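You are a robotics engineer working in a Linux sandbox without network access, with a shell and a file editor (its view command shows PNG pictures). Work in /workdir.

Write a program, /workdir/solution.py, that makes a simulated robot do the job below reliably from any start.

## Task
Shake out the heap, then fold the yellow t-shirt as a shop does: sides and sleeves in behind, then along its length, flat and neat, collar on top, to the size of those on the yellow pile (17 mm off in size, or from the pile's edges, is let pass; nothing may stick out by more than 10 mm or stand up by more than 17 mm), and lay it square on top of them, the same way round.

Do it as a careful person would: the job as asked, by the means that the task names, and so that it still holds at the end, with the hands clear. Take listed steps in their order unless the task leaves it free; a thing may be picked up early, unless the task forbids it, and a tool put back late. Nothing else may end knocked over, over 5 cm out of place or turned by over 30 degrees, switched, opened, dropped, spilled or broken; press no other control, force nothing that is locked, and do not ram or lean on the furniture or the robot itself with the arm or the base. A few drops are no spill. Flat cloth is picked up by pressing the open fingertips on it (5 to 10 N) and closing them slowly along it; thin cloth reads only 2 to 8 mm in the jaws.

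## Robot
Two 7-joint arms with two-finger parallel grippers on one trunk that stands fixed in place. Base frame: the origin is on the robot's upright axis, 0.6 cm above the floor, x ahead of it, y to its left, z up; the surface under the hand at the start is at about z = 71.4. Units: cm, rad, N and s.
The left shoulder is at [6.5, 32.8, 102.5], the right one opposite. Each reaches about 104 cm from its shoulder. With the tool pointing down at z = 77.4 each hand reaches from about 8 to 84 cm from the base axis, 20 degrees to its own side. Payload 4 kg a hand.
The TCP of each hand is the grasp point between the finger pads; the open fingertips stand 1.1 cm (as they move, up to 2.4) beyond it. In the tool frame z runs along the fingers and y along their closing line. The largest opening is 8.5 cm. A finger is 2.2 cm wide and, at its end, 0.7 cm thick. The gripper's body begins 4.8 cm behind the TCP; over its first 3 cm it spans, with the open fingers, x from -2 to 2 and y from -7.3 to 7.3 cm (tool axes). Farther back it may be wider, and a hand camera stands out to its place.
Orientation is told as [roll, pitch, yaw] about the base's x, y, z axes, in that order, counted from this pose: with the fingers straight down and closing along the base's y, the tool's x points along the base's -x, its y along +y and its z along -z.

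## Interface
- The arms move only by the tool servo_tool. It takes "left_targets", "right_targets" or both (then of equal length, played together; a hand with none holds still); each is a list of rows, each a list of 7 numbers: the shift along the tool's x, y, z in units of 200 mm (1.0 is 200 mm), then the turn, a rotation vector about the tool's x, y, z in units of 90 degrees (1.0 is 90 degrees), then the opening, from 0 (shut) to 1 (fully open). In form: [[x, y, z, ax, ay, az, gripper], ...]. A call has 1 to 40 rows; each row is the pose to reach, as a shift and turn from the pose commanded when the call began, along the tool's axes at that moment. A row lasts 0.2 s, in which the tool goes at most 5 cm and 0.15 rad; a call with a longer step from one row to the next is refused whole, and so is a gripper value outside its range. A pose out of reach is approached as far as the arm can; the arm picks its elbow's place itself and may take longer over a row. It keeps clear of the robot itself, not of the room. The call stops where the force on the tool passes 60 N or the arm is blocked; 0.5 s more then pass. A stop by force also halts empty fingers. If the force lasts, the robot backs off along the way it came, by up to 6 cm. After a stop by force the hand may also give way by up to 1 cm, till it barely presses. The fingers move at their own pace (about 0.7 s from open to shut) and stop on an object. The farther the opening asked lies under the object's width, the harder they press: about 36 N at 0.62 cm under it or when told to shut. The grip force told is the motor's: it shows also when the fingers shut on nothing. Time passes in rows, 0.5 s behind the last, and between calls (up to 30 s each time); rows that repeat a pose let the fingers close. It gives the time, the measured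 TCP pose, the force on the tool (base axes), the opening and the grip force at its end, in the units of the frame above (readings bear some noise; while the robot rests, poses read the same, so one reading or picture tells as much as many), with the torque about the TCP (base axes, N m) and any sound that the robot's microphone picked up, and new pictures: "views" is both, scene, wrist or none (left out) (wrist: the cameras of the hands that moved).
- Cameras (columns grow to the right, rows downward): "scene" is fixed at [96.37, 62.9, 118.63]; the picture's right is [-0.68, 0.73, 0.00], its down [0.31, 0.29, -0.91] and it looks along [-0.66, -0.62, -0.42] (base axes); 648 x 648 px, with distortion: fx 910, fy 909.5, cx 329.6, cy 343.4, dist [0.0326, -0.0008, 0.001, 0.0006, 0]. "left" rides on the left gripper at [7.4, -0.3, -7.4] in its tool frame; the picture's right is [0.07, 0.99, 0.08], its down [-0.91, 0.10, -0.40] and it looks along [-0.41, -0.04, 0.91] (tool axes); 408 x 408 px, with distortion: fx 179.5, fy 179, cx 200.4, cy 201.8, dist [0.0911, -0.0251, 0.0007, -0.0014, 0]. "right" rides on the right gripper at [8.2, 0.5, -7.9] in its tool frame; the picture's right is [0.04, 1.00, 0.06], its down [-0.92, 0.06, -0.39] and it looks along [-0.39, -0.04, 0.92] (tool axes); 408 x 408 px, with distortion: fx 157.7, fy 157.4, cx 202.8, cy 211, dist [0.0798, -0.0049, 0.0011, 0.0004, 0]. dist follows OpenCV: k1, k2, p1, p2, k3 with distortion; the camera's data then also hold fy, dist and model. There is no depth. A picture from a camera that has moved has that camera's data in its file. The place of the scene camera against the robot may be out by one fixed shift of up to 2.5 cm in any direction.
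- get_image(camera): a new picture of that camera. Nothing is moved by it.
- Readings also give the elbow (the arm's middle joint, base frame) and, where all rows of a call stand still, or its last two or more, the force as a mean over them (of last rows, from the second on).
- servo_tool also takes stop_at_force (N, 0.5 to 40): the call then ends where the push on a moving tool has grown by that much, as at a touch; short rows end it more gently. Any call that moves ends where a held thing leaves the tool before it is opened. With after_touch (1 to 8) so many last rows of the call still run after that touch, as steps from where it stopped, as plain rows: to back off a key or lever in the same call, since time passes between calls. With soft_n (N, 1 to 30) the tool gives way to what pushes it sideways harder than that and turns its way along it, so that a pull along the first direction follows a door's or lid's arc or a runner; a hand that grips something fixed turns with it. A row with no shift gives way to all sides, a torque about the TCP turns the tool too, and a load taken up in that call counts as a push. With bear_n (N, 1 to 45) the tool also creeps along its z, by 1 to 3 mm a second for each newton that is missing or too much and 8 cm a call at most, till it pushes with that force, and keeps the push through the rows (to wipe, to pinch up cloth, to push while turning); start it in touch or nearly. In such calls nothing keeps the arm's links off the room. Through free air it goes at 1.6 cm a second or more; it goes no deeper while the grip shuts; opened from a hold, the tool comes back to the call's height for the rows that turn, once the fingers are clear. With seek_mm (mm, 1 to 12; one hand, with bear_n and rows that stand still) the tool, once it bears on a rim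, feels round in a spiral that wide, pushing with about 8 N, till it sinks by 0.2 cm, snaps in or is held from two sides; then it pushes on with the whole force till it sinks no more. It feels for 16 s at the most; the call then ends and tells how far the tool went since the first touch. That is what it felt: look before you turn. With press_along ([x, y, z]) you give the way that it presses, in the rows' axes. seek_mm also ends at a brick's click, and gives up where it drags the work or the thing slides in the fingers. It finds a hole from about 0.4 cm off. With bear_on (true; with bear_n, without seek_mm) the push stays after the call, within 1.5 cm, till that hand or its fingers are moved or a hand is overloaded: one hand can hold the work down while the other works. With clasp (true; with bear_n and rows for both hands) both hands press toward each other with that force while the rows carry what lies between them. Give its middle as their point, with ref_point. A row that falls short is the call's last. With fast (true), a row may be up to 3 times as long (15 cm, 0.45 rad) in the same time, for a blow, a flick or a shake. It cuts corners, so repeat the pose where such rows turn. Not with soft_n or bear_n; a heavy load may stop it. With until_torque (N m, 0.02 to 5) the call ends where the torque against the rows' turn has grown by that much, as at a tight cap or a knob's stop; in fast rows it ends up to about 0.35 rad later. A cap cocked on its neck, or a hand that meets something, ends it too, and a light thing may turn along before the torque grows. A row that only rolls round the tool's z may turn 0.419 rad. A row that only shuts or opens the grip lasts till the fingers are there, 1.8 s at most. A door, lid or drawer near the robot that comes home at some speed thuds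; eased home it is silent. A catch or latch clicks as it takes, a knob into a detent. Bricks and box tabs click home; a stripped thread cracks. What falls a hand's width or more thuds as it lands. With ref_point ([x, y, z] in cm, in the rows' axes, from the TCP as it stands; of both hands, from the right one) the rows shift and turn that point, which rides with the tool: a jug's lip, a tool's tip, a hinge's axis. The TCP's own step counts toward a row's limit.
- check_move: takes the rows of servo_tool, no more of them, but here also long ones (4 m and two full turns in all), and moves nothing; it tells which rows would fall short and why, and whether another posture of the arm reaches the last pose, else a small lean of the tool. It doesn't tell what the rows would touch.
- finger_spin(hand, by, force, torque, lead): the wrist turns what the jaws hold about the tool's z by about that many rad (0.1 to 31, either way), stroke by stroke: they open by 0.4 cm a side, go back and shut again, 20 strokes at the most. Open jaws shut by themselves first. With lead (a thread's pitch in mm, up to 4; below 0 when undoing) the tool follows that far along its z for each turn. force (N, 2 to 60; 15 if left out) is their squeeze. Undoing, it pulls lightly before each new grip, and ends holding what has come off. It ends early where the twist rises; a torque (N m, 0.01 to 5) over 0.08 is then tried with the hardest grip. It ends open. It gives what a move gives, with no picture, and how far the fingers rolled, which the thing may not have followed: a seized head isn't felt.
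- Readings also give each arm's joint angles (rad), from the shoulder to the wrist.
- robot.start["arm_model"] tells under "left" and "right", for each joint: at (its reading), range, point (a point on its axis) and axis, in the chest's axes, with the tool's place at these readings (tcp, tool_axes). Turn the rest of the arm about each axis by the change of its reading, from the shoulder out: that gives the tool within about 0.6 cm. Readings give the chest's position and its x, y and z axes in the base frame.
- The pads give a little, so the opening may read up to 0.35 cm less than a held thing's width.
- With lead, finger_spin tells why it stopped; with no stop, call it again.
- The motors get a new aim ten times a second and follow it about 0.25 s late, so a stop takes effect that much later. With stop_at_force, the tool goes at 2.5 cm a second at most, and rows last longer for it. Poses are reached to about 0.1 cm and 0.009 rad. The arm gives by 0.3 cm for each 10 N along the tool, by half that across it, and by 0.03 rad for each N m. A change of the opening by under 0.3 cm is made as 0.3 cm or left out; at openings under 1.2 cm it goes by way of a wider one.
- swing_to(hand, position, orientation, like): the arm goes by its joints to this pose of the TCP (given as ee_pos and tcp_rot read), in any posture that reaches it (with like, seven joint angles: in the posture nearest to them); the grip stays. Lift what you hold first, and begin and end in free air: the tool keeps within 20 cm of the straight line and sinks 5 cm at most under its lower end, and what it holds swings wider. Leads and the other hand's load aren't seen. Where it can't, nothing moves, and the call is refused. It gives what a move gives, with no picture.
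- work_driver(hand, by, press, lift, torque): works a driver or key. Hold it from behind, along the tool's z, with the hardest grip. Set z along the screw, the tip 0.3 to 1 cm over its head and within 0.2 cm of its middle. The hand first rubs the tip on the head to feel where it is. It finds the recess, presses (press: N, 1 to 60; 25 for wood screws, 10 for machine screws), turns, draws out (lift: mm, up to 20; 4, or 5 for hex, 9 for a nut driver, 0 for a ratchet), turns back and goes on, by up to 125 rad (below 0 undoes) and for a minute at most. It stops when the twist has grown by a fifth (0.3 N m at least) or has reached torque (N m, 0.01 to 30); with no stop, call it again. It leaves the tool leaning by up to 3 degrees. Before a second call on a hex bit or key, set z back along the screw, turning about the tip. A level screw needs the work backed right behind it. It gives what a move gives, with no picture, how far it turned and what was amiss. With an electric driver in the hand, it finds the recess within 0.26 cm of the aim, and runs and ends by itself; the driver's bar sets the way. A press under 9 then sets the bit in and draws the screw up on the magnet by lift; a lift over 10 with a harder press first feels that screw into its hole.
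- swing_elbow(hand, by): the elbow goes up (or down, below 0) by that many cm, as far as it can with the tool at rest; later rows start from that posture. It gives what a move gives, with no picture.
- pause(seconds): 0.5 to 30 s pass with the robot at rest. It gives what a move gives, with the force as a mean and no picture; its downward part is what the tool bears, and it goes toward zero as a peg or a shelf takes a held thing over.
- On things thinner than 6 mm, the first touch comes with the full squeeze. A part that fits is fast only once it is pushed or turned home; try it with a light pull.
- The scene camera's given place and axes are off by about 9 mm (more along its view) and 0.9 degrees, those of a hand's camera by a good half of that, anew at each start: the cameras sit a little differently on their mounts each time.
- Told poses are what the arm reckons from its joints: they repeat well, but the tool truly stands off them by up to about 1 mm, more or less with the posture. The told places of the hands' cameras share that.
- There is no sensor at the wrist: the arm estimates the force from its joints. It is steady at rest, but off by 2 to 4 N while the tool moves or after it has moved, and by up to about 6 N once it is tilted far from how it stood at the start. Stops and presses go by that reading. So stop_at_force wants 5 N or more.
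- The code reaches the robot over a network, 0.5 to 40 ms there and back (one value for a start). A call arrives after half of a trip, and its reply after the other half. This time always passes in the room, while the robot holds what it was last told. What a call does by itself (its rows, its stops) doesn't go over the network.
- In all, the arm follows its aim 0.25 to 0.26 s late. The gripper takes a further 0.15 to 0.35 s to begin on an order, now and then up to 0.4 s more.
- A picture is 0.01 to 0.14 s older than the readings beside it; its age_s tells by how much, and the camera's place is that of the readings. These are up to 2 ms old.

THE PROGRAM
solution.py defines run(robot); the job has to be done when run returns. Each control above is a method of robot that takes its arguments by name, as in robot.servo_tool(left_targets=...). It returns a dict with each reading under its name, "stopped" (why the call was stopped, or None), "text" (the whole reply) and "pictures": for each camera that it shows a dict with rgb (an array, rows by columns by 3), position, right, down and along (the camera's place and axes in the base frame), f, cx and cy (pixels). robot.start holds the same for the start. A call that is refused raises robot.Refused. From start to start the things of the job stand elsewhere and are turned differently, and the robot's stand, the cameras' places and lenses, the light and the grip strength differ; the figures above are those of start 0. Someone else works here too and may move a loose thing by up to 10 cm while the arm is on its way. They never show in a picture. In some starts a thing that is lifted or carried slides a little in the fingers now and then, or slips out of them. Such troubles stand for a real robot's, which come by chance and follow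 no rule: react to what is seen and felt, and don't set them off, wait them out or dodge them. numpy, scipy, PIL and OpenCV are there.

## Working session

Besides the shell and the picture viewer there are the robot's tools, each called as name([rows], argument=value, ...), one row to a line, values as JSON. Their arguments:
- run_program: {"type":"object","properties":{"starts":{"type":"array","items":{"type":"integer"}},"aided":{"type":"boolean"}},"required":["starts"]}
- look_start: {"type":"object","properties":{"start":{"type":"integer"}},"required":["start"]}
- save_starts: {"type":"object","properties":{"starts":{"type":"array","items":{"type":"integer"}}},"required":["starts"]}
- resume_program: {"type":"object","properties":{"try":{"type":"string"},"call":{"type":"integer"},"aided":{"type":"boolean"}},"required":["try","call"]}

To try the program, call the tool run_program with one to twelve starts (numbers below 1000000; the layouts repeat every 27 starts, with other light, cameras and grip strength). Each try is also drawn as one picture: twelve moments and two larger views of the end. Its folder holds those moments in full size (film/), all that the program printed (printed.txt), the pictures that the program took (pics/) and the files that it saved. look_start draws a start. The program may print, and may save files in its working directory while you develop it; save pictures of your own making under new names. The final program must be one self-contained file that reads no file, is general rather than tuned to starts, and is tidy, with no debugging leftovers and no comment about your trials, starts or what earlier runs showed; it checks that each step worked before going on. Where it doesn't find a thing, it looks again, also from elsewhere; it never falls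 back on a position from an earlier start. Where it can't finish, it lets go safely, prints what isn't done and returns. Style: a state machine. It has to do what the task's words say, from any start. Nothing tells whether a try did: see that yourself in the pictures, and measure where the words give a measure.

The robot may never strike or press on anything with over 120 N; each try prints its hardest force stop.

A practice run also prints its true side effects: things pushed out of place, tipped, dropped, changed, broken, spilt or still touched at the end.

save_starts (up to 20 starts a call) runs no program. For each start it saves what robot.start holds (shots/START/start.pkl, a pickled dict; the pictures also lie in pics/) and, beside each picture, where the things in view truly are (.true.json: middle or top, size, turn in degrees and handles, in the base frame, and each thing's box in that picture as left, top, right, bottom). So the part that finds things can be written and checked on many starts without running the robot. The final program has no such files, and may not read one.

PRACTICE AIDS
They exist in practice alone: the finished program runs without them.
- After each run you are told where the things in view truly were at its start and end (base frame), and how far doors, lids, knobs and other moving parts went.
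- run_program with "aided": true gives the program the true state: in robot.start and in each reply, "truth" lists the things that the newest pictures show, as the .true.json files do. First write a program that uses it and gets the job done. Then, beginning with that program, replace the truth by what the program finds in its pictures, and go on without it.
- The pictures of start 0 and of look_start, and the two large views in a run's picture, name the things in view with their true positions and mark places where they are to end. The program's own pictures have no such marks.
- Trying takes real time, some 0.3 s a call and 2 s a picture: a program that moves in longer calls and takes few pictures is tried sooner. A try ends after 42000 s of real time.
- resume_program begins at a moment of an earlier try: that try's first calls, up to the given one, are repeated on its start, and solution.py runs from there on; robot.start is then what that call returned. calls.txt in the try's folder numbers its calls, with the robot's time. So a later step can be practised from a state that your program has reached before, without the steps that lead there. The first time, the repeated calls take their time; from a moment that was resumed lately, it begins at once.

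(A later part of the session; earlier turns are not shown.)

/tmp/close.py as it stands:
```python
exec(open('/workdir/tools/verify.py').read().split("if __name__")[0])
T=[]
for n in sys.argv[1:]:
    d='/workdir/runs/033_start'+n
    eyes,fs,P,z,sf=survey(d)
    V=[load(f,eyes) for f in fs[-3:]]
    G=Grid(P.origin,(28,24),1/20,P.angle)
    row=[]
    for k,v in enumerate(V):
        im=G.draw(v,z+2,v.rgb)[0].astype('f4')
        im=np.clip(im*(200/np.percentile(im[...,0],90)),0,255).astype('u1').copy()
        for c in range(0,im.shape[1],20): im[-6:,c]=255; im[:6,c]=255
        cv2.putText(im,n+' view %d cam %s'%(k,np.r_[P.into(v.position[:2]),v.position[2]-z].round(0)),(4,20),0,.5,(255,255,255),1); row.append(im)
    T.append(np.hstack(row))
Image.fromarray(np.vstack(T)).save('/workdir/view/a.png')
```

run_program(starts=[243,244,247,250,251,253,255,256,258,261,263,268])

```text
start 243: the program ran to its end; ended at 446 s after 227 calls; force stops 0; side effects: none; picture: runs/035_start243/film.png
truly, at the start (base frame, cm): yellow t-shirt middle [66.7, 17.1, 74.7], its own corners (two of the hem, then the upper outer ends) [[68.9, 20.1, 71.5], [69.6, 15.3, 71.6], [66.9, 10.8, 71.5], [59.6, 23.9, 71.5]], the middle of its top edge [66.5, 12.3, 74.8], 19% lying open; welcome tray middle [67.3, 55.0, 72.6], turned -96.0 degrees; brandy flask middle [85.3, 45.5, 76.3], turned -112.0 degrees; folded yellow t-shirt middle [71.9, -29.6, 74.5], turned -91.0 degrees; brandy flask middle [87.0, 52.5, 76.3], turned -85.0 degrees; folded yellow t-shirt middle [72.0, -29.0, 72.4], turned -94.0 degrees
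truly, at the end (base frame, cm): yellow t-shirt middle [70.3, -29.9, 77.0], its own corners (two of the hem, then the upper outer ends) [[78.7, -26.9, 78.2], [80.7, -35.3, 76.5], [74.2, -26.4, 78.3], [75.2, -32.6, 77.1]], the middle of its top edge [81.5, -30.2, 76.6], 27% lying open; welcome tray middle [67.3, 55.0, 72.6], turned -96.0 degrees
    0 s: survey
   85 s: sort_out
   90 s: pick_up
   99 s: shake_out
  148 s: spread
  168 s: sort_out
  171 s: pick_up
  183 s: shake_out
  228 s: spread
  250 s: sort_out
  254 s: lift_by_tips
  269 s: spread
  289 s: sort_out
  294 s: lift_by_hem
  324 s: sort_out
  328 s: fold_first_side
  353 s: fold_second_side
  380 s: fold_length
  399 s: stack
  433 s: check
         23.2 x 18.8 cm, 1.0 over the pile's edges, sticks out by 0.4, stands up by 0.7
  444 s: finish
Done: the shirt lies folded on the pile.

start 244: the program ran to its end; ended at 319 s after 168 calls; force stops 0; side effects: none; picture: runs/035_start244/film.png
truly, at the start (base frame, cm): yellow t-shirt middle [66.6, 26.9, 74.0], its own corners (two of the hem, then the upper outer ends) [[64.8, 34.6, 71.2], [66.6, 29.4, 71.2], [73.4, 21.3, 71.2], [57.4, 27.8, 71.2]], the middle of its top edge [70.4, 20.9, 72.8], 20% lying open
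truly, at the end (base frame, cm): yellow t-shirt middle [73.6, -14.4, 76.5], its own corners (two of the hem, then the upper outer ends) [[82.6, -8.8, 75.8], [84.4, -17.7, 75.7], [77.0, -9.6, 77.4], [78.3, -15.1, 76.5]], the middle of its top edge [84.4, -11.9, 75.4], 27% lying open; welcome tray middle [55.0, 69.6, 72.2], turned -84.0 degrees
    0 s: survey
   79 s: sort_out
   82 s: pick_up
   91 s: shake_out
  135 s: spread
  157 s: sort_out
  161 s: lift_by_hem
  196 s: sort_out
  201 s: fold_first_side
  228 s: fold_second_side
  252 s: fold_length
  273 s: stack
  306 s: check
         22.7 x 17.5 cm, 0.2 over the pile's edges, sticks out by 0.4, stands up by 1.2
  316 s: finish
Done: the shirt lies folded on the pile.

start 247: the program ran to its end; ended at 453 s after 213 calls; force stops 0; side effects: none; picture: runs/035_start247/film.png
truly, at the start (base frame, cm): yellow t-shirt middle [63.8, 26.1, 75.9], its own corners (two of the hem, then the upper outer ends) [[68.8, 27.6, 72.8], [67.6, 30.0, 72.8], [58.3, 21.4, 72.8], [73.1, 25.8, 72.8]], the middle of its top edge [65.1, 25.4, 72.9], 19% lying open; folded yellow t-shirt middle [61.5, -5.5, 75.8], turned -55.0 degrees; folded yellow t-shirt middle [61.1, -5.7, 73.7], turned -58.0 degrees
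truly, at the end (base frame, cm): yellow t-shirt middle [60.7, -5.8, 78.3], its own corners (two of the hem, then the upper outer ends) [[65.5, 3.9, 77.9], [70.6, -4.6, 77.6], [68.3, -6.5, 79.0], [66.3, -6.3, 78.1]], the middle of its top edge [70.2, -0.2, 77.0], 28% lying open; welcome tray middle [53.1, 69.0, 73.9], turned -84.0 degrees
    0 s: survey
   76 s: sort_out
   79 s: pick_up
   87 s: shake_out
  138 s: spread
  161 s: sort_out
  166 s: lift_by_tips
  187 s: spread
  208 s: sort_out
  213 s: lift_by_hem
  244 s: sort_out
  248 s: lift_by_hem
  274 s: change_corners
  287 s: lift_by_hem
  318 s: sort_out
  323 s: fold_first_side
  348 s: fold_second_side
  386 s: fold_length
  405 s: stack
  441 s: check
         23.0 x 18.4 cm, 0.7 over the pile's edges, sticks out by 0.5, stands up by 0.7
  450 s: finish
Done: the shirt lies folded on the pile.

start 250: the program ran to its end; ended at 1145 s after 566 calls; force stops 0; side effects: none; picture: runs/035_start250/film.png
truly, at the start (base frame, cm): yellow t-shirt middle [66.0, 29.2, 75.5], its own corners (two of the hem, then the upper outer ends) [[66.7, 36.1, 72.5], [69.7, 31.3, 72.5], [62.6, 24.7, 72.9], [63.0, 33.1, 72.5]], the middle of its top edge [63.5, 18.0, 73.0], 21% lying open; welcome tray middle [50.3, 66.9, 73.6], turned -81.0 degrees; brandy flask middle [77.0, 65.9, 77.3], turned -142.0 degrees; brandy flask middle [70.3, 73.1, 77.3], turned -66.0 degrees; brandy flask middle [77.6, 72.0, 77.3], turned -71.0 degrees; embroidered towel middle [87.3, 46.2, 74.9], its own corners [[81.4, 47.8, 72.5], [88.6, 36.1, 72.5], [96.4, 41.4, 72.5], [76.2, 57.4, 72.6]], 20% lying open; brandy flask middle [71.0, 81.8, 77.3], turned -64.0 degrees; folded yellow t-shirt middle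 [65.1, -18.8, 75.5], turned -83.0 degrees; brandy flask middle [81.7, 77.6, 77.3], turned -79.0 degrees; folded yellow t-shirt middle [64.9, -18.6, 73.4], turned -85.0 degrees
truly, at the end (base frame, cm): yellow t-shirt middle [64.3, -18.9, 77.8], its own corners (two of the hem, then the upper outer ends) [[73.6, -15.9, 77.5], [73.8, -22.3, 77.7], [68.5, -13.9, 78.3], [68.3, -23.2, 77.7]], the middle of its top edge [75.2, -18.1, 76.7], 27% lying open; welcome tray middle [50.3, 66.9, 73.6], turned -81.0 degrees; folded yellow t-shirt middle [65.1, -18.8, 75.5], turned -83.0 degrees
    0 s: survey
   79 s: sort_out
   82 s: pick_up
   96 s: shake_out
  145 s: spread
  164 s: sort_out
  168 s: pick_up
  182 s: shake_out
  229 s: spread
  250 s: sort_out
  254 s: pick_up
  263 s: shake_out
  313 s: spread
  335 s: sort_out
  339 s: pick_up
  348 s: shake_out
  391 s: spread
  413 s: sort_out
  417 s: lift_by_hem
  450 s: sort_out
  455 s: pick_up
  464 s: shake_out
  510 s: spread
  532 s: sort_out
  536 s: pick_up
  544 s: shake_out
  592 s: spread
  615 s: sort_out
  619 s: pick_up
  631 s: shake_out
  679 s: spread
  702 s: sort_out
  706 s: lift_by_tips
  723 s: spread
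  744 s: sort_out
  749 s: lift_by_hem
  775 s: sort_out
  780 s: fold_first_side
  801 s: fold_second_side
  828 s: fold_length
  864 s: stack
         the fold isn't neat
  872 s: recover
  874 s: sort_out
  876 s: pick_up
  887 s: shake_out
  934 s: spread
  955 s: sort_out
  959 s: lift_by_tips
  969 s: spread
  989 s: sort_out
  993 s: lift_by_hem
 1024 s: sort_out
 1029 s: fold_first_side
 1050 s: fold_second_side
 1075 s: fold_length
 1095 s: stack
 1129 s: check
         22.7 x 18.2 cm, 0.6 over the pile's edges, sticks out by 0.7, stands up by 0.8
 1138 s: finish
Done: the shirt lies folded on the pile.

start 251: the program ran to its end; ended at 373 s after 174 calls; force stops 0; side effects: none; picture: runs/035_start251/film.png
truly, at the start (base frame, cm): yellow t-shirt middle [59.7, 27.9, 73.4], its own corners (two of the hem, then the upper outer ends) [[58.2, 37.4, 71.4], [60.9, 33.4, 72.8], [48.8, 34.3, 72.9], [69.1, 21.1, 71.3]], the middle of its top edge [53.9, 35.4, 71.3], 25% lying open; welcome tray middle [55.3, 67.8, 72.4], turned -84.0 degrees; brandy flask middle [75.2, 59.6, 76.1], turned -86.0 degrees; folded yellow t-shirt middle [66.6, -4.4, 74.3], turned -108.0 degrees; folded yellow t-shirt middle [66.3, -3.6, 72.2], turned -111.0 degrees
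truly, at the end (base frame, cm): yellow t-shirt middle [65.6, -4.2, 76.6], its own corners (two of the hem, then the upper outer ends) [[75.0, -4.4, 77.2], [73.1, -12.4, 76.6], [71.2, -7.0, 76.2], [72.6, 1.6, 77.2]], the middle of its top edge [75.7, -7.8, 76.7], 26% lying open; welcome tray middle [55.3, 67.8, 72.4], turned -84.0 degrees
    0 s: survey
   77 s: sort_out
   81 s: pick_up
   95 s: shake_out
  144 s: spread
  166 s: sort_out
  170 s: lift_by_hem
  200 s: change_corners
  212 s: lift_by_hem
  244 s: sort_out
  249 s: fold_first_side
  275 s: fold_second_side
  304 s: fold_length
  330 s: stack
  362 s: check
         22.3 x 17.8 cm, 0.6 over the pile's edges, sticks out by 0.5, stands up by 1.2
  371 s: finish
Done: the shirt lies folded on the pile.

start 253: the program ran to its end; ended at 738 s after 328 calls; force stops 0; side effects: none; picture: runs/035_start253/film.png
truly, at the start (base frame, cm): yellow t-shirt middle [65.6, 29.6, 74.3], its own corners (two of the hem, then the upper outer ends) [[68.8, 34.4, 71.4], [69.4, 28.7, 73.7], [57.5, 31.4, 71.4], [69.1, 23.6, 71.4]], the middle of its top edge [55.9, 26.2, 72.0], 20% lying open; welcome tray middle [48.3, 71.5, 72.5], turned -80.0 degrees; brandy flask middle [68.4, 65.5, 76.2], turned -77.0 degrees; brandy flask middle [67.0, 74.7, 76.2], turned -61.0 degrees; brandy flask middle [72.9, 69.6, 76.2], turned -85.0 degrees; embroidered towel middle [84.8, 51.2, 73.8], its own corners [[78.9, 52.5, 71.3], [86.7, 41.2, 71.3], [94.2, 46.9, 71.3], [73.1, 61.8, 71.5]], 20% lying open; brandy flask middle [66.3, 87.9, 76.2], turned -74.0 degrees; folded yellow t-shirt middle [65.6, -11.0, 74.4], turned -70.0 degrees; folded yellow t-shirt middle [65.4, -10.1, 72.3], turned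 -72.0 degrees
truly, at the end (base frame, cm): yellow t-shirt middle [64.7, -11.5, 76.8], its own corners (two of the hem, then the upper outer ends) [[72.2, -4.7, 76.2], [74.4, -12.7, 76.3], [72.0, -11.5, 77.1], [68.7, -13.3, 76.6]], the middle of its top edge [74.8, -8.1, 75.6], 27% lying open; welcome tray middle [48.3, 71.5, 72.5], turned -80.0 degrees
    0 s: survey
   78 s: sort_out
   81 s: pick_up
   89 s: shake_out
  138 s: spread
  161 s: sort_out
  165 s: lift_by_tips
  179 s: spread
  200 s: sort_out
  203 s: lift_by_hem
  235 s: sort_out
  240 s: fold_first_side
  268 s: fold_second_side
  301 s: fold_length
  325 s: stack
  357 s: check
         24.4 x 19.7 cm, 2.4 over the pile's edges, sticks out by 2.2, stands up by 0.7
  367 s: take_back
         the shirt didn't lie neatly on the pile
  380 s: recover
  389 s: sort_out
  394 s: pick_up
  406 s: shake_out
  454 s: spread
  477 s: sort_out
  481 s: lift_by_hem
  513 s: sort_out
  518 s: lift_by_hem
  549 s: change_corners
  573 s: lift_by_hem
  604 s: sort_out
  608 s: fold_first_side
  629 s: fold_second_side
  660 s: fold_length
  695 s: stack
  726 s: check
         22.6 x 18.0 cm, 0.5 over the pile's edges, sticks out by 0.6, stands up by 0.7
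  735 s: finish
Done: the shirt lies folded on the pile.

start 255: the program ran to its end; ended at 601 s after 285 calls; force stops 0; side effects: none; picture: runs/035_start255/film.png
truly, at the start (base frame, cm): yellow t-shirt middle [58.4, 43.4, 74.6], its own corners (two of the hem, then the upper outer ends) [[54.9, 47.9, 72.3], [54.7, 51.7, 72.3], [63.3, 50.0, 75.4], [63.1, 47.0, 72.2]], the middle of its top edge [61.0, 39.9, 77.7], 22% lying open; welcome tray middle [47.6, 75.7, 73.3], turned -78.0 degrees; brandy flask middle [68.4, 70.6, 77.0], turned -46.0 degrees; brandy flask middle [66.1, 81.3, 77.0], turned -78.0 degrees
truly, at the end (base frame, cm): yellow t-shirt middle [71.0, 3.1, 77.9], its own corners (two of the hem, then the upper outer ends) [[80.2, 2.8, 77.4], [74.4, -5.4, 78.0], [77.4, 1.5, 78.3], [71.9, -0.9, 77.7]], the middle of its top edge [81.5, -0.5, 77.2], 28% lying open; welcome tray middle [47.6, 75.7, 73.3], turned -78.0 degrees
    0 s: survey
   77 s: sort_out
   80 s: pick_up
   91 s: shake_out
  138 s: spread
  158 s: sort_out
  163 s: lift_by_tips
  176 s: spread
  197 s: sort_out
  202 s: lift_by_tips
  216 s: spread
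         the cloth slipped out of a hand
  228 s: recover
  238 s: sort_out
  240 s: pick_up
  248 s: shake_out
  293 s: spread
  314 s: sort_out
  318 s: lift_by_tips
  332 s: spread
  353 s: sort_out
  359 s: lift_by_hem
  394 s: sort_out
  398 s: lift_by_hem
  429 s: change_corners
  441 s: lift_by_hem
  472 s: sort_out
  477 s: fold_first_side
  502 s: fold_second_side
  532 s: fold_length
  553 s: stack
  589 s: check
         23.5 x 18.1 cm, 1.2 over the pile's edges, sticks out by 0.3, stands up by 0.9
  597 s: finish
Done: the shirt lies folded on the pile.

start 256: the program ran to its end; ended at 544 s after 248 calls; force stops 0; side effects: none; picture: runs/035_start256/film.png
truly, at the start (base frame, cm): yellow t-shirt middle [63.0, 27.7, 75.0], its own corners (two of the hem, then the upper outer ends) [[60.6, 26.3, 72.2], [57.8, 31.5, 72.3], [58.5, 35.8, 73.2], [67.6, 28.5, 72.2]], the middle of its top edge [66.2, 29.0, 79.7], 20% lying open; welcome tray middle [53.9, 72.3, 73.3], turned -89.0 degrees; folded yellow t-shirt middle [66.5, -6.1, 75.2], turned -59.0 degrees; folded yellow t-shirt middle [66.1, -6.1, 73.1], turned -62.0 degrees; brandy flask middle [77.0, 67.4, 77.0], turned -71.0 degrees
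truly, at the end (base frame, cm): yellow t-shirt middle [65.9, -6.9, 77.5], its own corners (two of the hem, then the upper outer ends) [[69.8, 1.4, 77.2], [76.7, -6.1, 77.0], [74.5, -10.0, 77.6], [69.7, -1.9, 77.3]], the middle of its top edge [76.1, -1.6, 76.4], 28% lying open; welcome tray middle [53.9, 72.3, 73.3], turned -89.0 degrees
    0 s: survey
   79 s: sort_out
   83 s: pick_up
   96 s: shake_out
  146 s: spread
         the cloth slipped out of a hand
  158 s: recover
  169 s: sort_out
  172 s: pick_up
  185 s: shake_out
  240 s: spread
  263 s: sort_out
  268 s: lift_by_tips
  282 s: spread
  307 s: sort_out
  311 s: lift_by_hem
  343 s: sort_out
  347 s: lift_by_hem
  375 s: change_corners
  380 s: lift_by_hem
  413 s: sort_out
  418 s: fold_first_side
  444 s: fold_second_side
  474 s: fold_length
  501 s: stack
  533 s: check
         22.6 x 18.5 cm, 0.3 over the pile's edges, sticks out by 0.5, stands up by 0.8
  541 s: finish
Done: the shirt lies folded on the pile.

start 258: the program ran to its end; ended at 1271 s after 564 calls; force stops 0; side effects: none; picture: runs/035_start258/film.png
truly, at the start (base frame, cm): yellow t-shirt middle [52.2, 41.7, 74.7], its own corners (two of the hem, then the upper outer ends) [[47.3, 37.4, 72.5], [44.2, 43.8, 72.6], [47.9, 53.3, 73.1], [51.3, 40.2, 72.5]], the middle of its top edge [56.6, 47.2, 75.0], 24% lying open; welcome tray middle [42.7, 74.5, 73.6], turned -76.0 degrees; brandy flask middle [64.7, 74.9, 77.3], turned -59.0 degrees; brandy flask middle [60.6, 81.8, 77.3], turned -76.0 degrees; folded yellow t-shirt middle [70.8, 5.8, 75.5], turned -94.0 degrees; folded yellow t-shirt middle [70.5, 6.3, 73.4], turned -97.0 degrees; brandy flask middle [70.2, 78.4, 77.3], turned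 -44.0 degrees; brandy flask middle [57.8, 92.5, 77.3], turned -34.0 degrees; embroidered towel middle [80.1, 57.8, 74.9], its own corners [[74.2, 58.7, 72.5], [82.7, 48.0, 72.5], [89.9, 54.2, 72.5], [67.7, 67.5, 72.6]], 20% lying open
truly, at the end (base frame, cm): yellow t-shirt middle [69.3, 5.8, 77.8], its own corners (two of the hem, then the upper outer ends) [[77.1, 7.6, 77.3], [76.0, 1.1, 78.0], [75.0, -0.1, 78.4], [74.4, 5.1, 77.0]], the middle of its top edge [80.3, 3.9, 76.7], 28% lying open; welcome tray middle [42.7, 74.5, 73.6], turned -76.0 degrees
    0 s: survey
   76 s: sort_out
   80 s: pick_up
   92 s: shake_out
  141 s: spread
  163 s: sort_out
  167 s: pick_up
  180 s: shake_out
  235 s: spread
  258 s: sort_out
  262 s: pick_up_by_cuff
  275 s: shake_out
  320 s: spread
  344 s: sort_out
  348 s: lift_by_tips
  362 s: spread
  382 s: sort_out
  386 s: lift_by_hem
  415 s: change_corners
  427 s: lift_by_hem
  458 s: sort_out
  462 s: fold_first_side
  483 s: fold_second_side
  513 s: fold_length
  536 s: stack
  571 s: check
         23.0 x 19.2 cm, 1.4 over the pile's edges, sticks out by 0.9, stands up by 1.2
  584 s: take_back
         the shirt didn't lie neatly on the pile
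  596 s: recover
  605 s: sort_out
  608 s: pick_up
  620 s: shake_out
  669 s: spread
  693 s: sort_out
  697 s: lift_by_hem
  729 s: sort_out
  733 s: lift_by_hem
  733 s: pick_up
  772 s: shake_out
  820 s: spread
  841 s: sort_out
  846 s: pick_up
  858 s: shake_out
  910 s: spread
  931 s: sort_out
  936 s: pick_up
  949 s: shake_out
  999 s: spread
 1022 s: sort_out
 1026 s: lift_by_tips
 1040 s: spread
 1061 s: sort_out
 1066 s: lift_by_hem
 1094 s: change_corners
 1106 s: lift_by_hem
 1138 s: sort_out
 1143 s: fold_first_side
 1166 s: fold_second_side
 1195 s: fold_length
 1221 s: stack
 1257 s: check
         23.1 x 18.1 cm, 0.5 over the pile's edges, sticks out by 0.7, stands up by 0.6
 1267 s: finish
Done: the shirt lies folded on the pile.

start 261: the program ran to its end; ended at 380 s after 180 calls; force stops 0; side effects: none; picture: runs/035_start261/film.png
truly, at the start (base frame, cm): yellow t-shirt middle [55.5, 39.9, 75.6], its own corners (two of the hem, then the upper outer ends) [[48.4, 39.8, 74.2], [51.5, 38.5, 72.8], [60.0, 29.1, 72.8], [49.0, 39.1, 72.8]], the middle of its top edge [59.1, 38.4, 73.1], 20% lying open; folded yellow t-shirt middle [63.6, -1.1, 75.8], turned -66.0 degrees; folded yellow t-shirt middle [63.3, -0.2, 73.7], turned -68.0 degrees; welcome tray middle [46.3, 72.6, 73.9], turned -77.0 degrees
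truly, at the end (base frame, cm): yellow t-shirt middle [62.8, -1.3, 78.2], its own corners (two of the hem, then the upper outer ends) [[70.0, 4.8, 78.2], [73.1, -2.0, 77.9], [66.6, 1.5, 78.2], [66.8, -4.7, 78.5]], the middle of its top edge [72.4, 3.4, 77.0], 27% lying open; welcome tray middle [46.3, 72.6, 73.9], turned -77.0 degrees
    0 s: survey
   78 s: sort_out
   81 s: pick_up
   93 s: shake_out
  142 s: spread
  162 s: sort_out
  166 s: lift_by_hem
  196 s: change_corners
  207 s: lift_by_hem
  238 s: sort_out
  242 s: fold_first_side
  268 s: fold_second_side
  299 s: fold_length
  333 s: stack
  369 s: check
         22.7 x 17.5 cm, 0.4 over the pile's edges, sticks out by 0.4, stands up by 0.9
  377 s: finish
Done: the shirt lies folded on the pile.

start 263: the program ran to its end; ended at 1448 s after 662 calls; force stops 0; side effects: none; picture: runs/035_start263/film.png
truly, at the start (base frame, cm): yellow t-shirt middle [56.5, 42.8, 74.6], its own corners (two of the hem, then the upper outer ends) [[46.8, 41.7, 72.3], [48.9, 47.0, 72.9], [53.9, 48.9, 72.2], [61.7, 33.8, 72.2]], the middle of its top edge [59.0, 46.3, 72.9], 24% lying open; welcome tray middle [42.8, 77.1, 73.3], turned -76.0 degrees; brandy flask middle [67.3, 75.9, 77.0], turned -130.0 degrees; folded yellow t-shirt middle [70.1, 4.8, 75.3], turned -98.0 degrees; brandy flask middle [64.3, 84.0, 77.0], turned -133.0 degrees; folded yellow t-shirt middle [69.7, 5.5, 73.1], turned -101.0 degrees
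truly, at the end (base frame, cm): yellow t-shirt middle [69.3, 4.9, 77.6], its own corners (two of the hem, then the upper outer ends) [[78.7, 6.3, 77.8], [76.9, -3.8, 77.3], [75.7, 3.9, 78.1], [75.5, 4.9, 77.8]], the middle of its top edge [79.9, 2.9, 76.5], 29% lying open; welcome tray middle [42.8, 77.1, 73.3], turned -76.0 degrees
    0 s: survey
   78 s: sort_out
   82 s: pick_up
   90 s: shake_out
  138 s: spread
  160 s: sort_out
  164 s: lift_by_tips
  179 s: spread
  198 s: sort_out
  204 s: lift_by_hem
  231 s: sort_out
  236 s: fold_first_side
  258 s: fold_second_side
  286 s: fold_length
  313 s: stack
  348 s: check
         23.0 x 19.0 cm, 1.6 over the pile's edges, sticks out by 0.7, stands up by 0.7
  359 s: take_back
         the shirt didn't lie neatly on the pile
  372 s: recover
  382 s: sort_out
  385 s: pick_up
  397 s: shake_out
  448 s: spread
  470 s: sort_out
  475 s: pick_up_by_cuff
  487 s: shake_out
  537 s: spread
  560 s: sort_out
  565 s: lift_by_hem
  592 s: sort_out
  596 s: fold_first_side
  616 s: fold_second_side
  646 s: fold_length
  695 s: stack
         the fold isn't neat
  705 s: recover
  707 s: sort_out
  709 s: pick_up
  721 s: shake_out
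  766 s: spread
  788 s: sort_out
  793 s: lift_by_hem
  820 s: sort_out
  825 s: fold_first_side
  850 s: fold_second_side
  875 s: fold_length
  900 s: stack
  933 s: check
         23.3 x 18.8 cm, 1.0 over the pile's edges, sticks out by 0.6, stands up by 0.9
  944 s: take_back
         the shirt didn't lie neatly on the pile
  955 s: recover
  964 s: sort_out
  967 s: pick_up
  975 s: shake_out
 1021 s: spread
 1043 s: sort_out
 1048 s: lift_by_hem
 1080 s: sort_out
 1084 s: lift_by_hem
 1114 s: change_corners
 1128 s: lift_by_hem
 1156 s: sort_out
 1160 s: pick_up
 1170 s: shake_out
 1221 s: spread
 1241 s: sort_out
 1246 s: lift_by_tips
 1260 s: spread
 1282 s: sort_out
 1287 s: lift_by_hem
 1322 s: sort_out
 1326 s: fold_first_side
 1348 s: fold_second_side
 1375 s: fold_length
 1403 s: stack
 1436 s: check
         22.8 x 19.0 cm, 0.7 over the pile's edges, sticks out by 0.5, stands up by 0.8
 1445 s: finish
Done: the shirt lies folded on the pile.

start 268: the program ran to its end; ended at 370 s after 186 calls; force stops 0; side effects: none; picture: runs/035_start268/film.png
truly, at the start (base frame, cm): yellow t-shirt middle [67.1, 14.6, 74.7], its own corners (two of the hem, then the upper outer ends) [[68.4, 16.9, 71.7], [67.9, 11.1, 71.7], [63.4, 2.9, 71.8], [62.6, 20.2, 71.7]], the middle of its top edge [64.3, 15.3, 77.0], 19% lying open; folded yellow t-shirt middle [63.1, -31.3, 74.7], turned -109.0 degrees; folded yellow t-shirt middle [63.0, -31.4, 72.6], turned -111.0 degrees; welcome tray middle [69.2, 51.9, 72.8], turned -98.0 degrees
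truly, at the end (base frame, cm): yellow t-shirt middle [62.0, -31.2, 77.1], its own corners (two of the hem, then the upper outer ends) [[70.9, -31.2, 76.9], [68.7, -37.3, 77.5], [68.0, -28.7, 78.2], [65.5, -34.6, 77.6]], the middle of its top edge [72.5, -35.7, 76.1], 28% lying open; folded yellow t-shirt middle [63.1, -31.3, 74.7], turned -109.0 degrees; welcome tray middle [69.2, 51.9, 72.8], turned -98.0 degrees; folded yellow t-shirt middle [63.0, -31.4, 72.6], turned -111.0 degrees
    0 s: survey
   79 s: sort_out
   83 s: pick_up
  106 s: shake_out
  155 s: spread
  176 s: sort_out
  180 s: lift_by_tips
  194 s: spread
  213 s: sort_out
  218 s: lift_by_hem
  243 s: sort_out
  248 s: fold_first_side
  276 s: fold_second_side
  303 s: fold_length
  326 s: stack
  359 s: check
         23.1 x 18.6 cm, 0.8 over the pile's edges, sticks out by 0.3, stands up by 0.6
  368 s: finish
Done: the shirt lies folded on the pile.
```

```bash
cd /workdir && python3 tools/verify.py runs/035_start* && sed -i 's/033_start/035_start/' /tmp/close.py && python3 /tmp/close.py 243 244 247 && cp view/a.png view/b.png && python3 /tmp/close.py 250 251 253 && cp view/a.png view/c.png && python3 /tmp/close.py 255 256 258 && cp view/a.png view/d.png && python3 /tmp/close.py 261 263 268
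```

```text
start243 pile 19.1x17.7 shirt 23.0x18.7 off [-0.8 -0.4] turn -2.2
start244 pile 21.9x17.8 shirt 22.8x17.5 off [0.2 0.1] turn 0.2
start247 pile 20.7x19.8 shirt 22.9x18.3 off [-0.   0.5] turn -0.4
start250 pile 22.0x17.8 shirt 22.8x18.3 off [-0.1 -0.1] turn -1.6
start251 pile 25.7x14.6 shirt 22.4x17.9 off [-0.4 -0.3] turn -1.9
start253 pile 21.9x17.7 shirt 22.7x18.0 off [-0.6  0.1] turn 0.1
start255 pile 22.1x17.9 shirt 23.5x18.1 off [-1.  -0.2] turn -1.1
start256 pile 22.9x16.8 shirt 22.6x18.5 off [-0.1 -0.1] turn 0.3
start258 pile 22.1x17.8 shirt 23.0x18.1 off [-0.4  0.1] turn -0.9
start261 pile 22.0x17.8 shirt 22.7x17.5 off [-0.2  0.2] turn 1.9
start263 pile 22.1x17.8 shirt 22.9x19.0 off [-0.2  0.2] turn -2.8
start268 pile 22.0x17.8 shirt 23.1x18.7 off [-0.1 -0.4] turn -1.7
```

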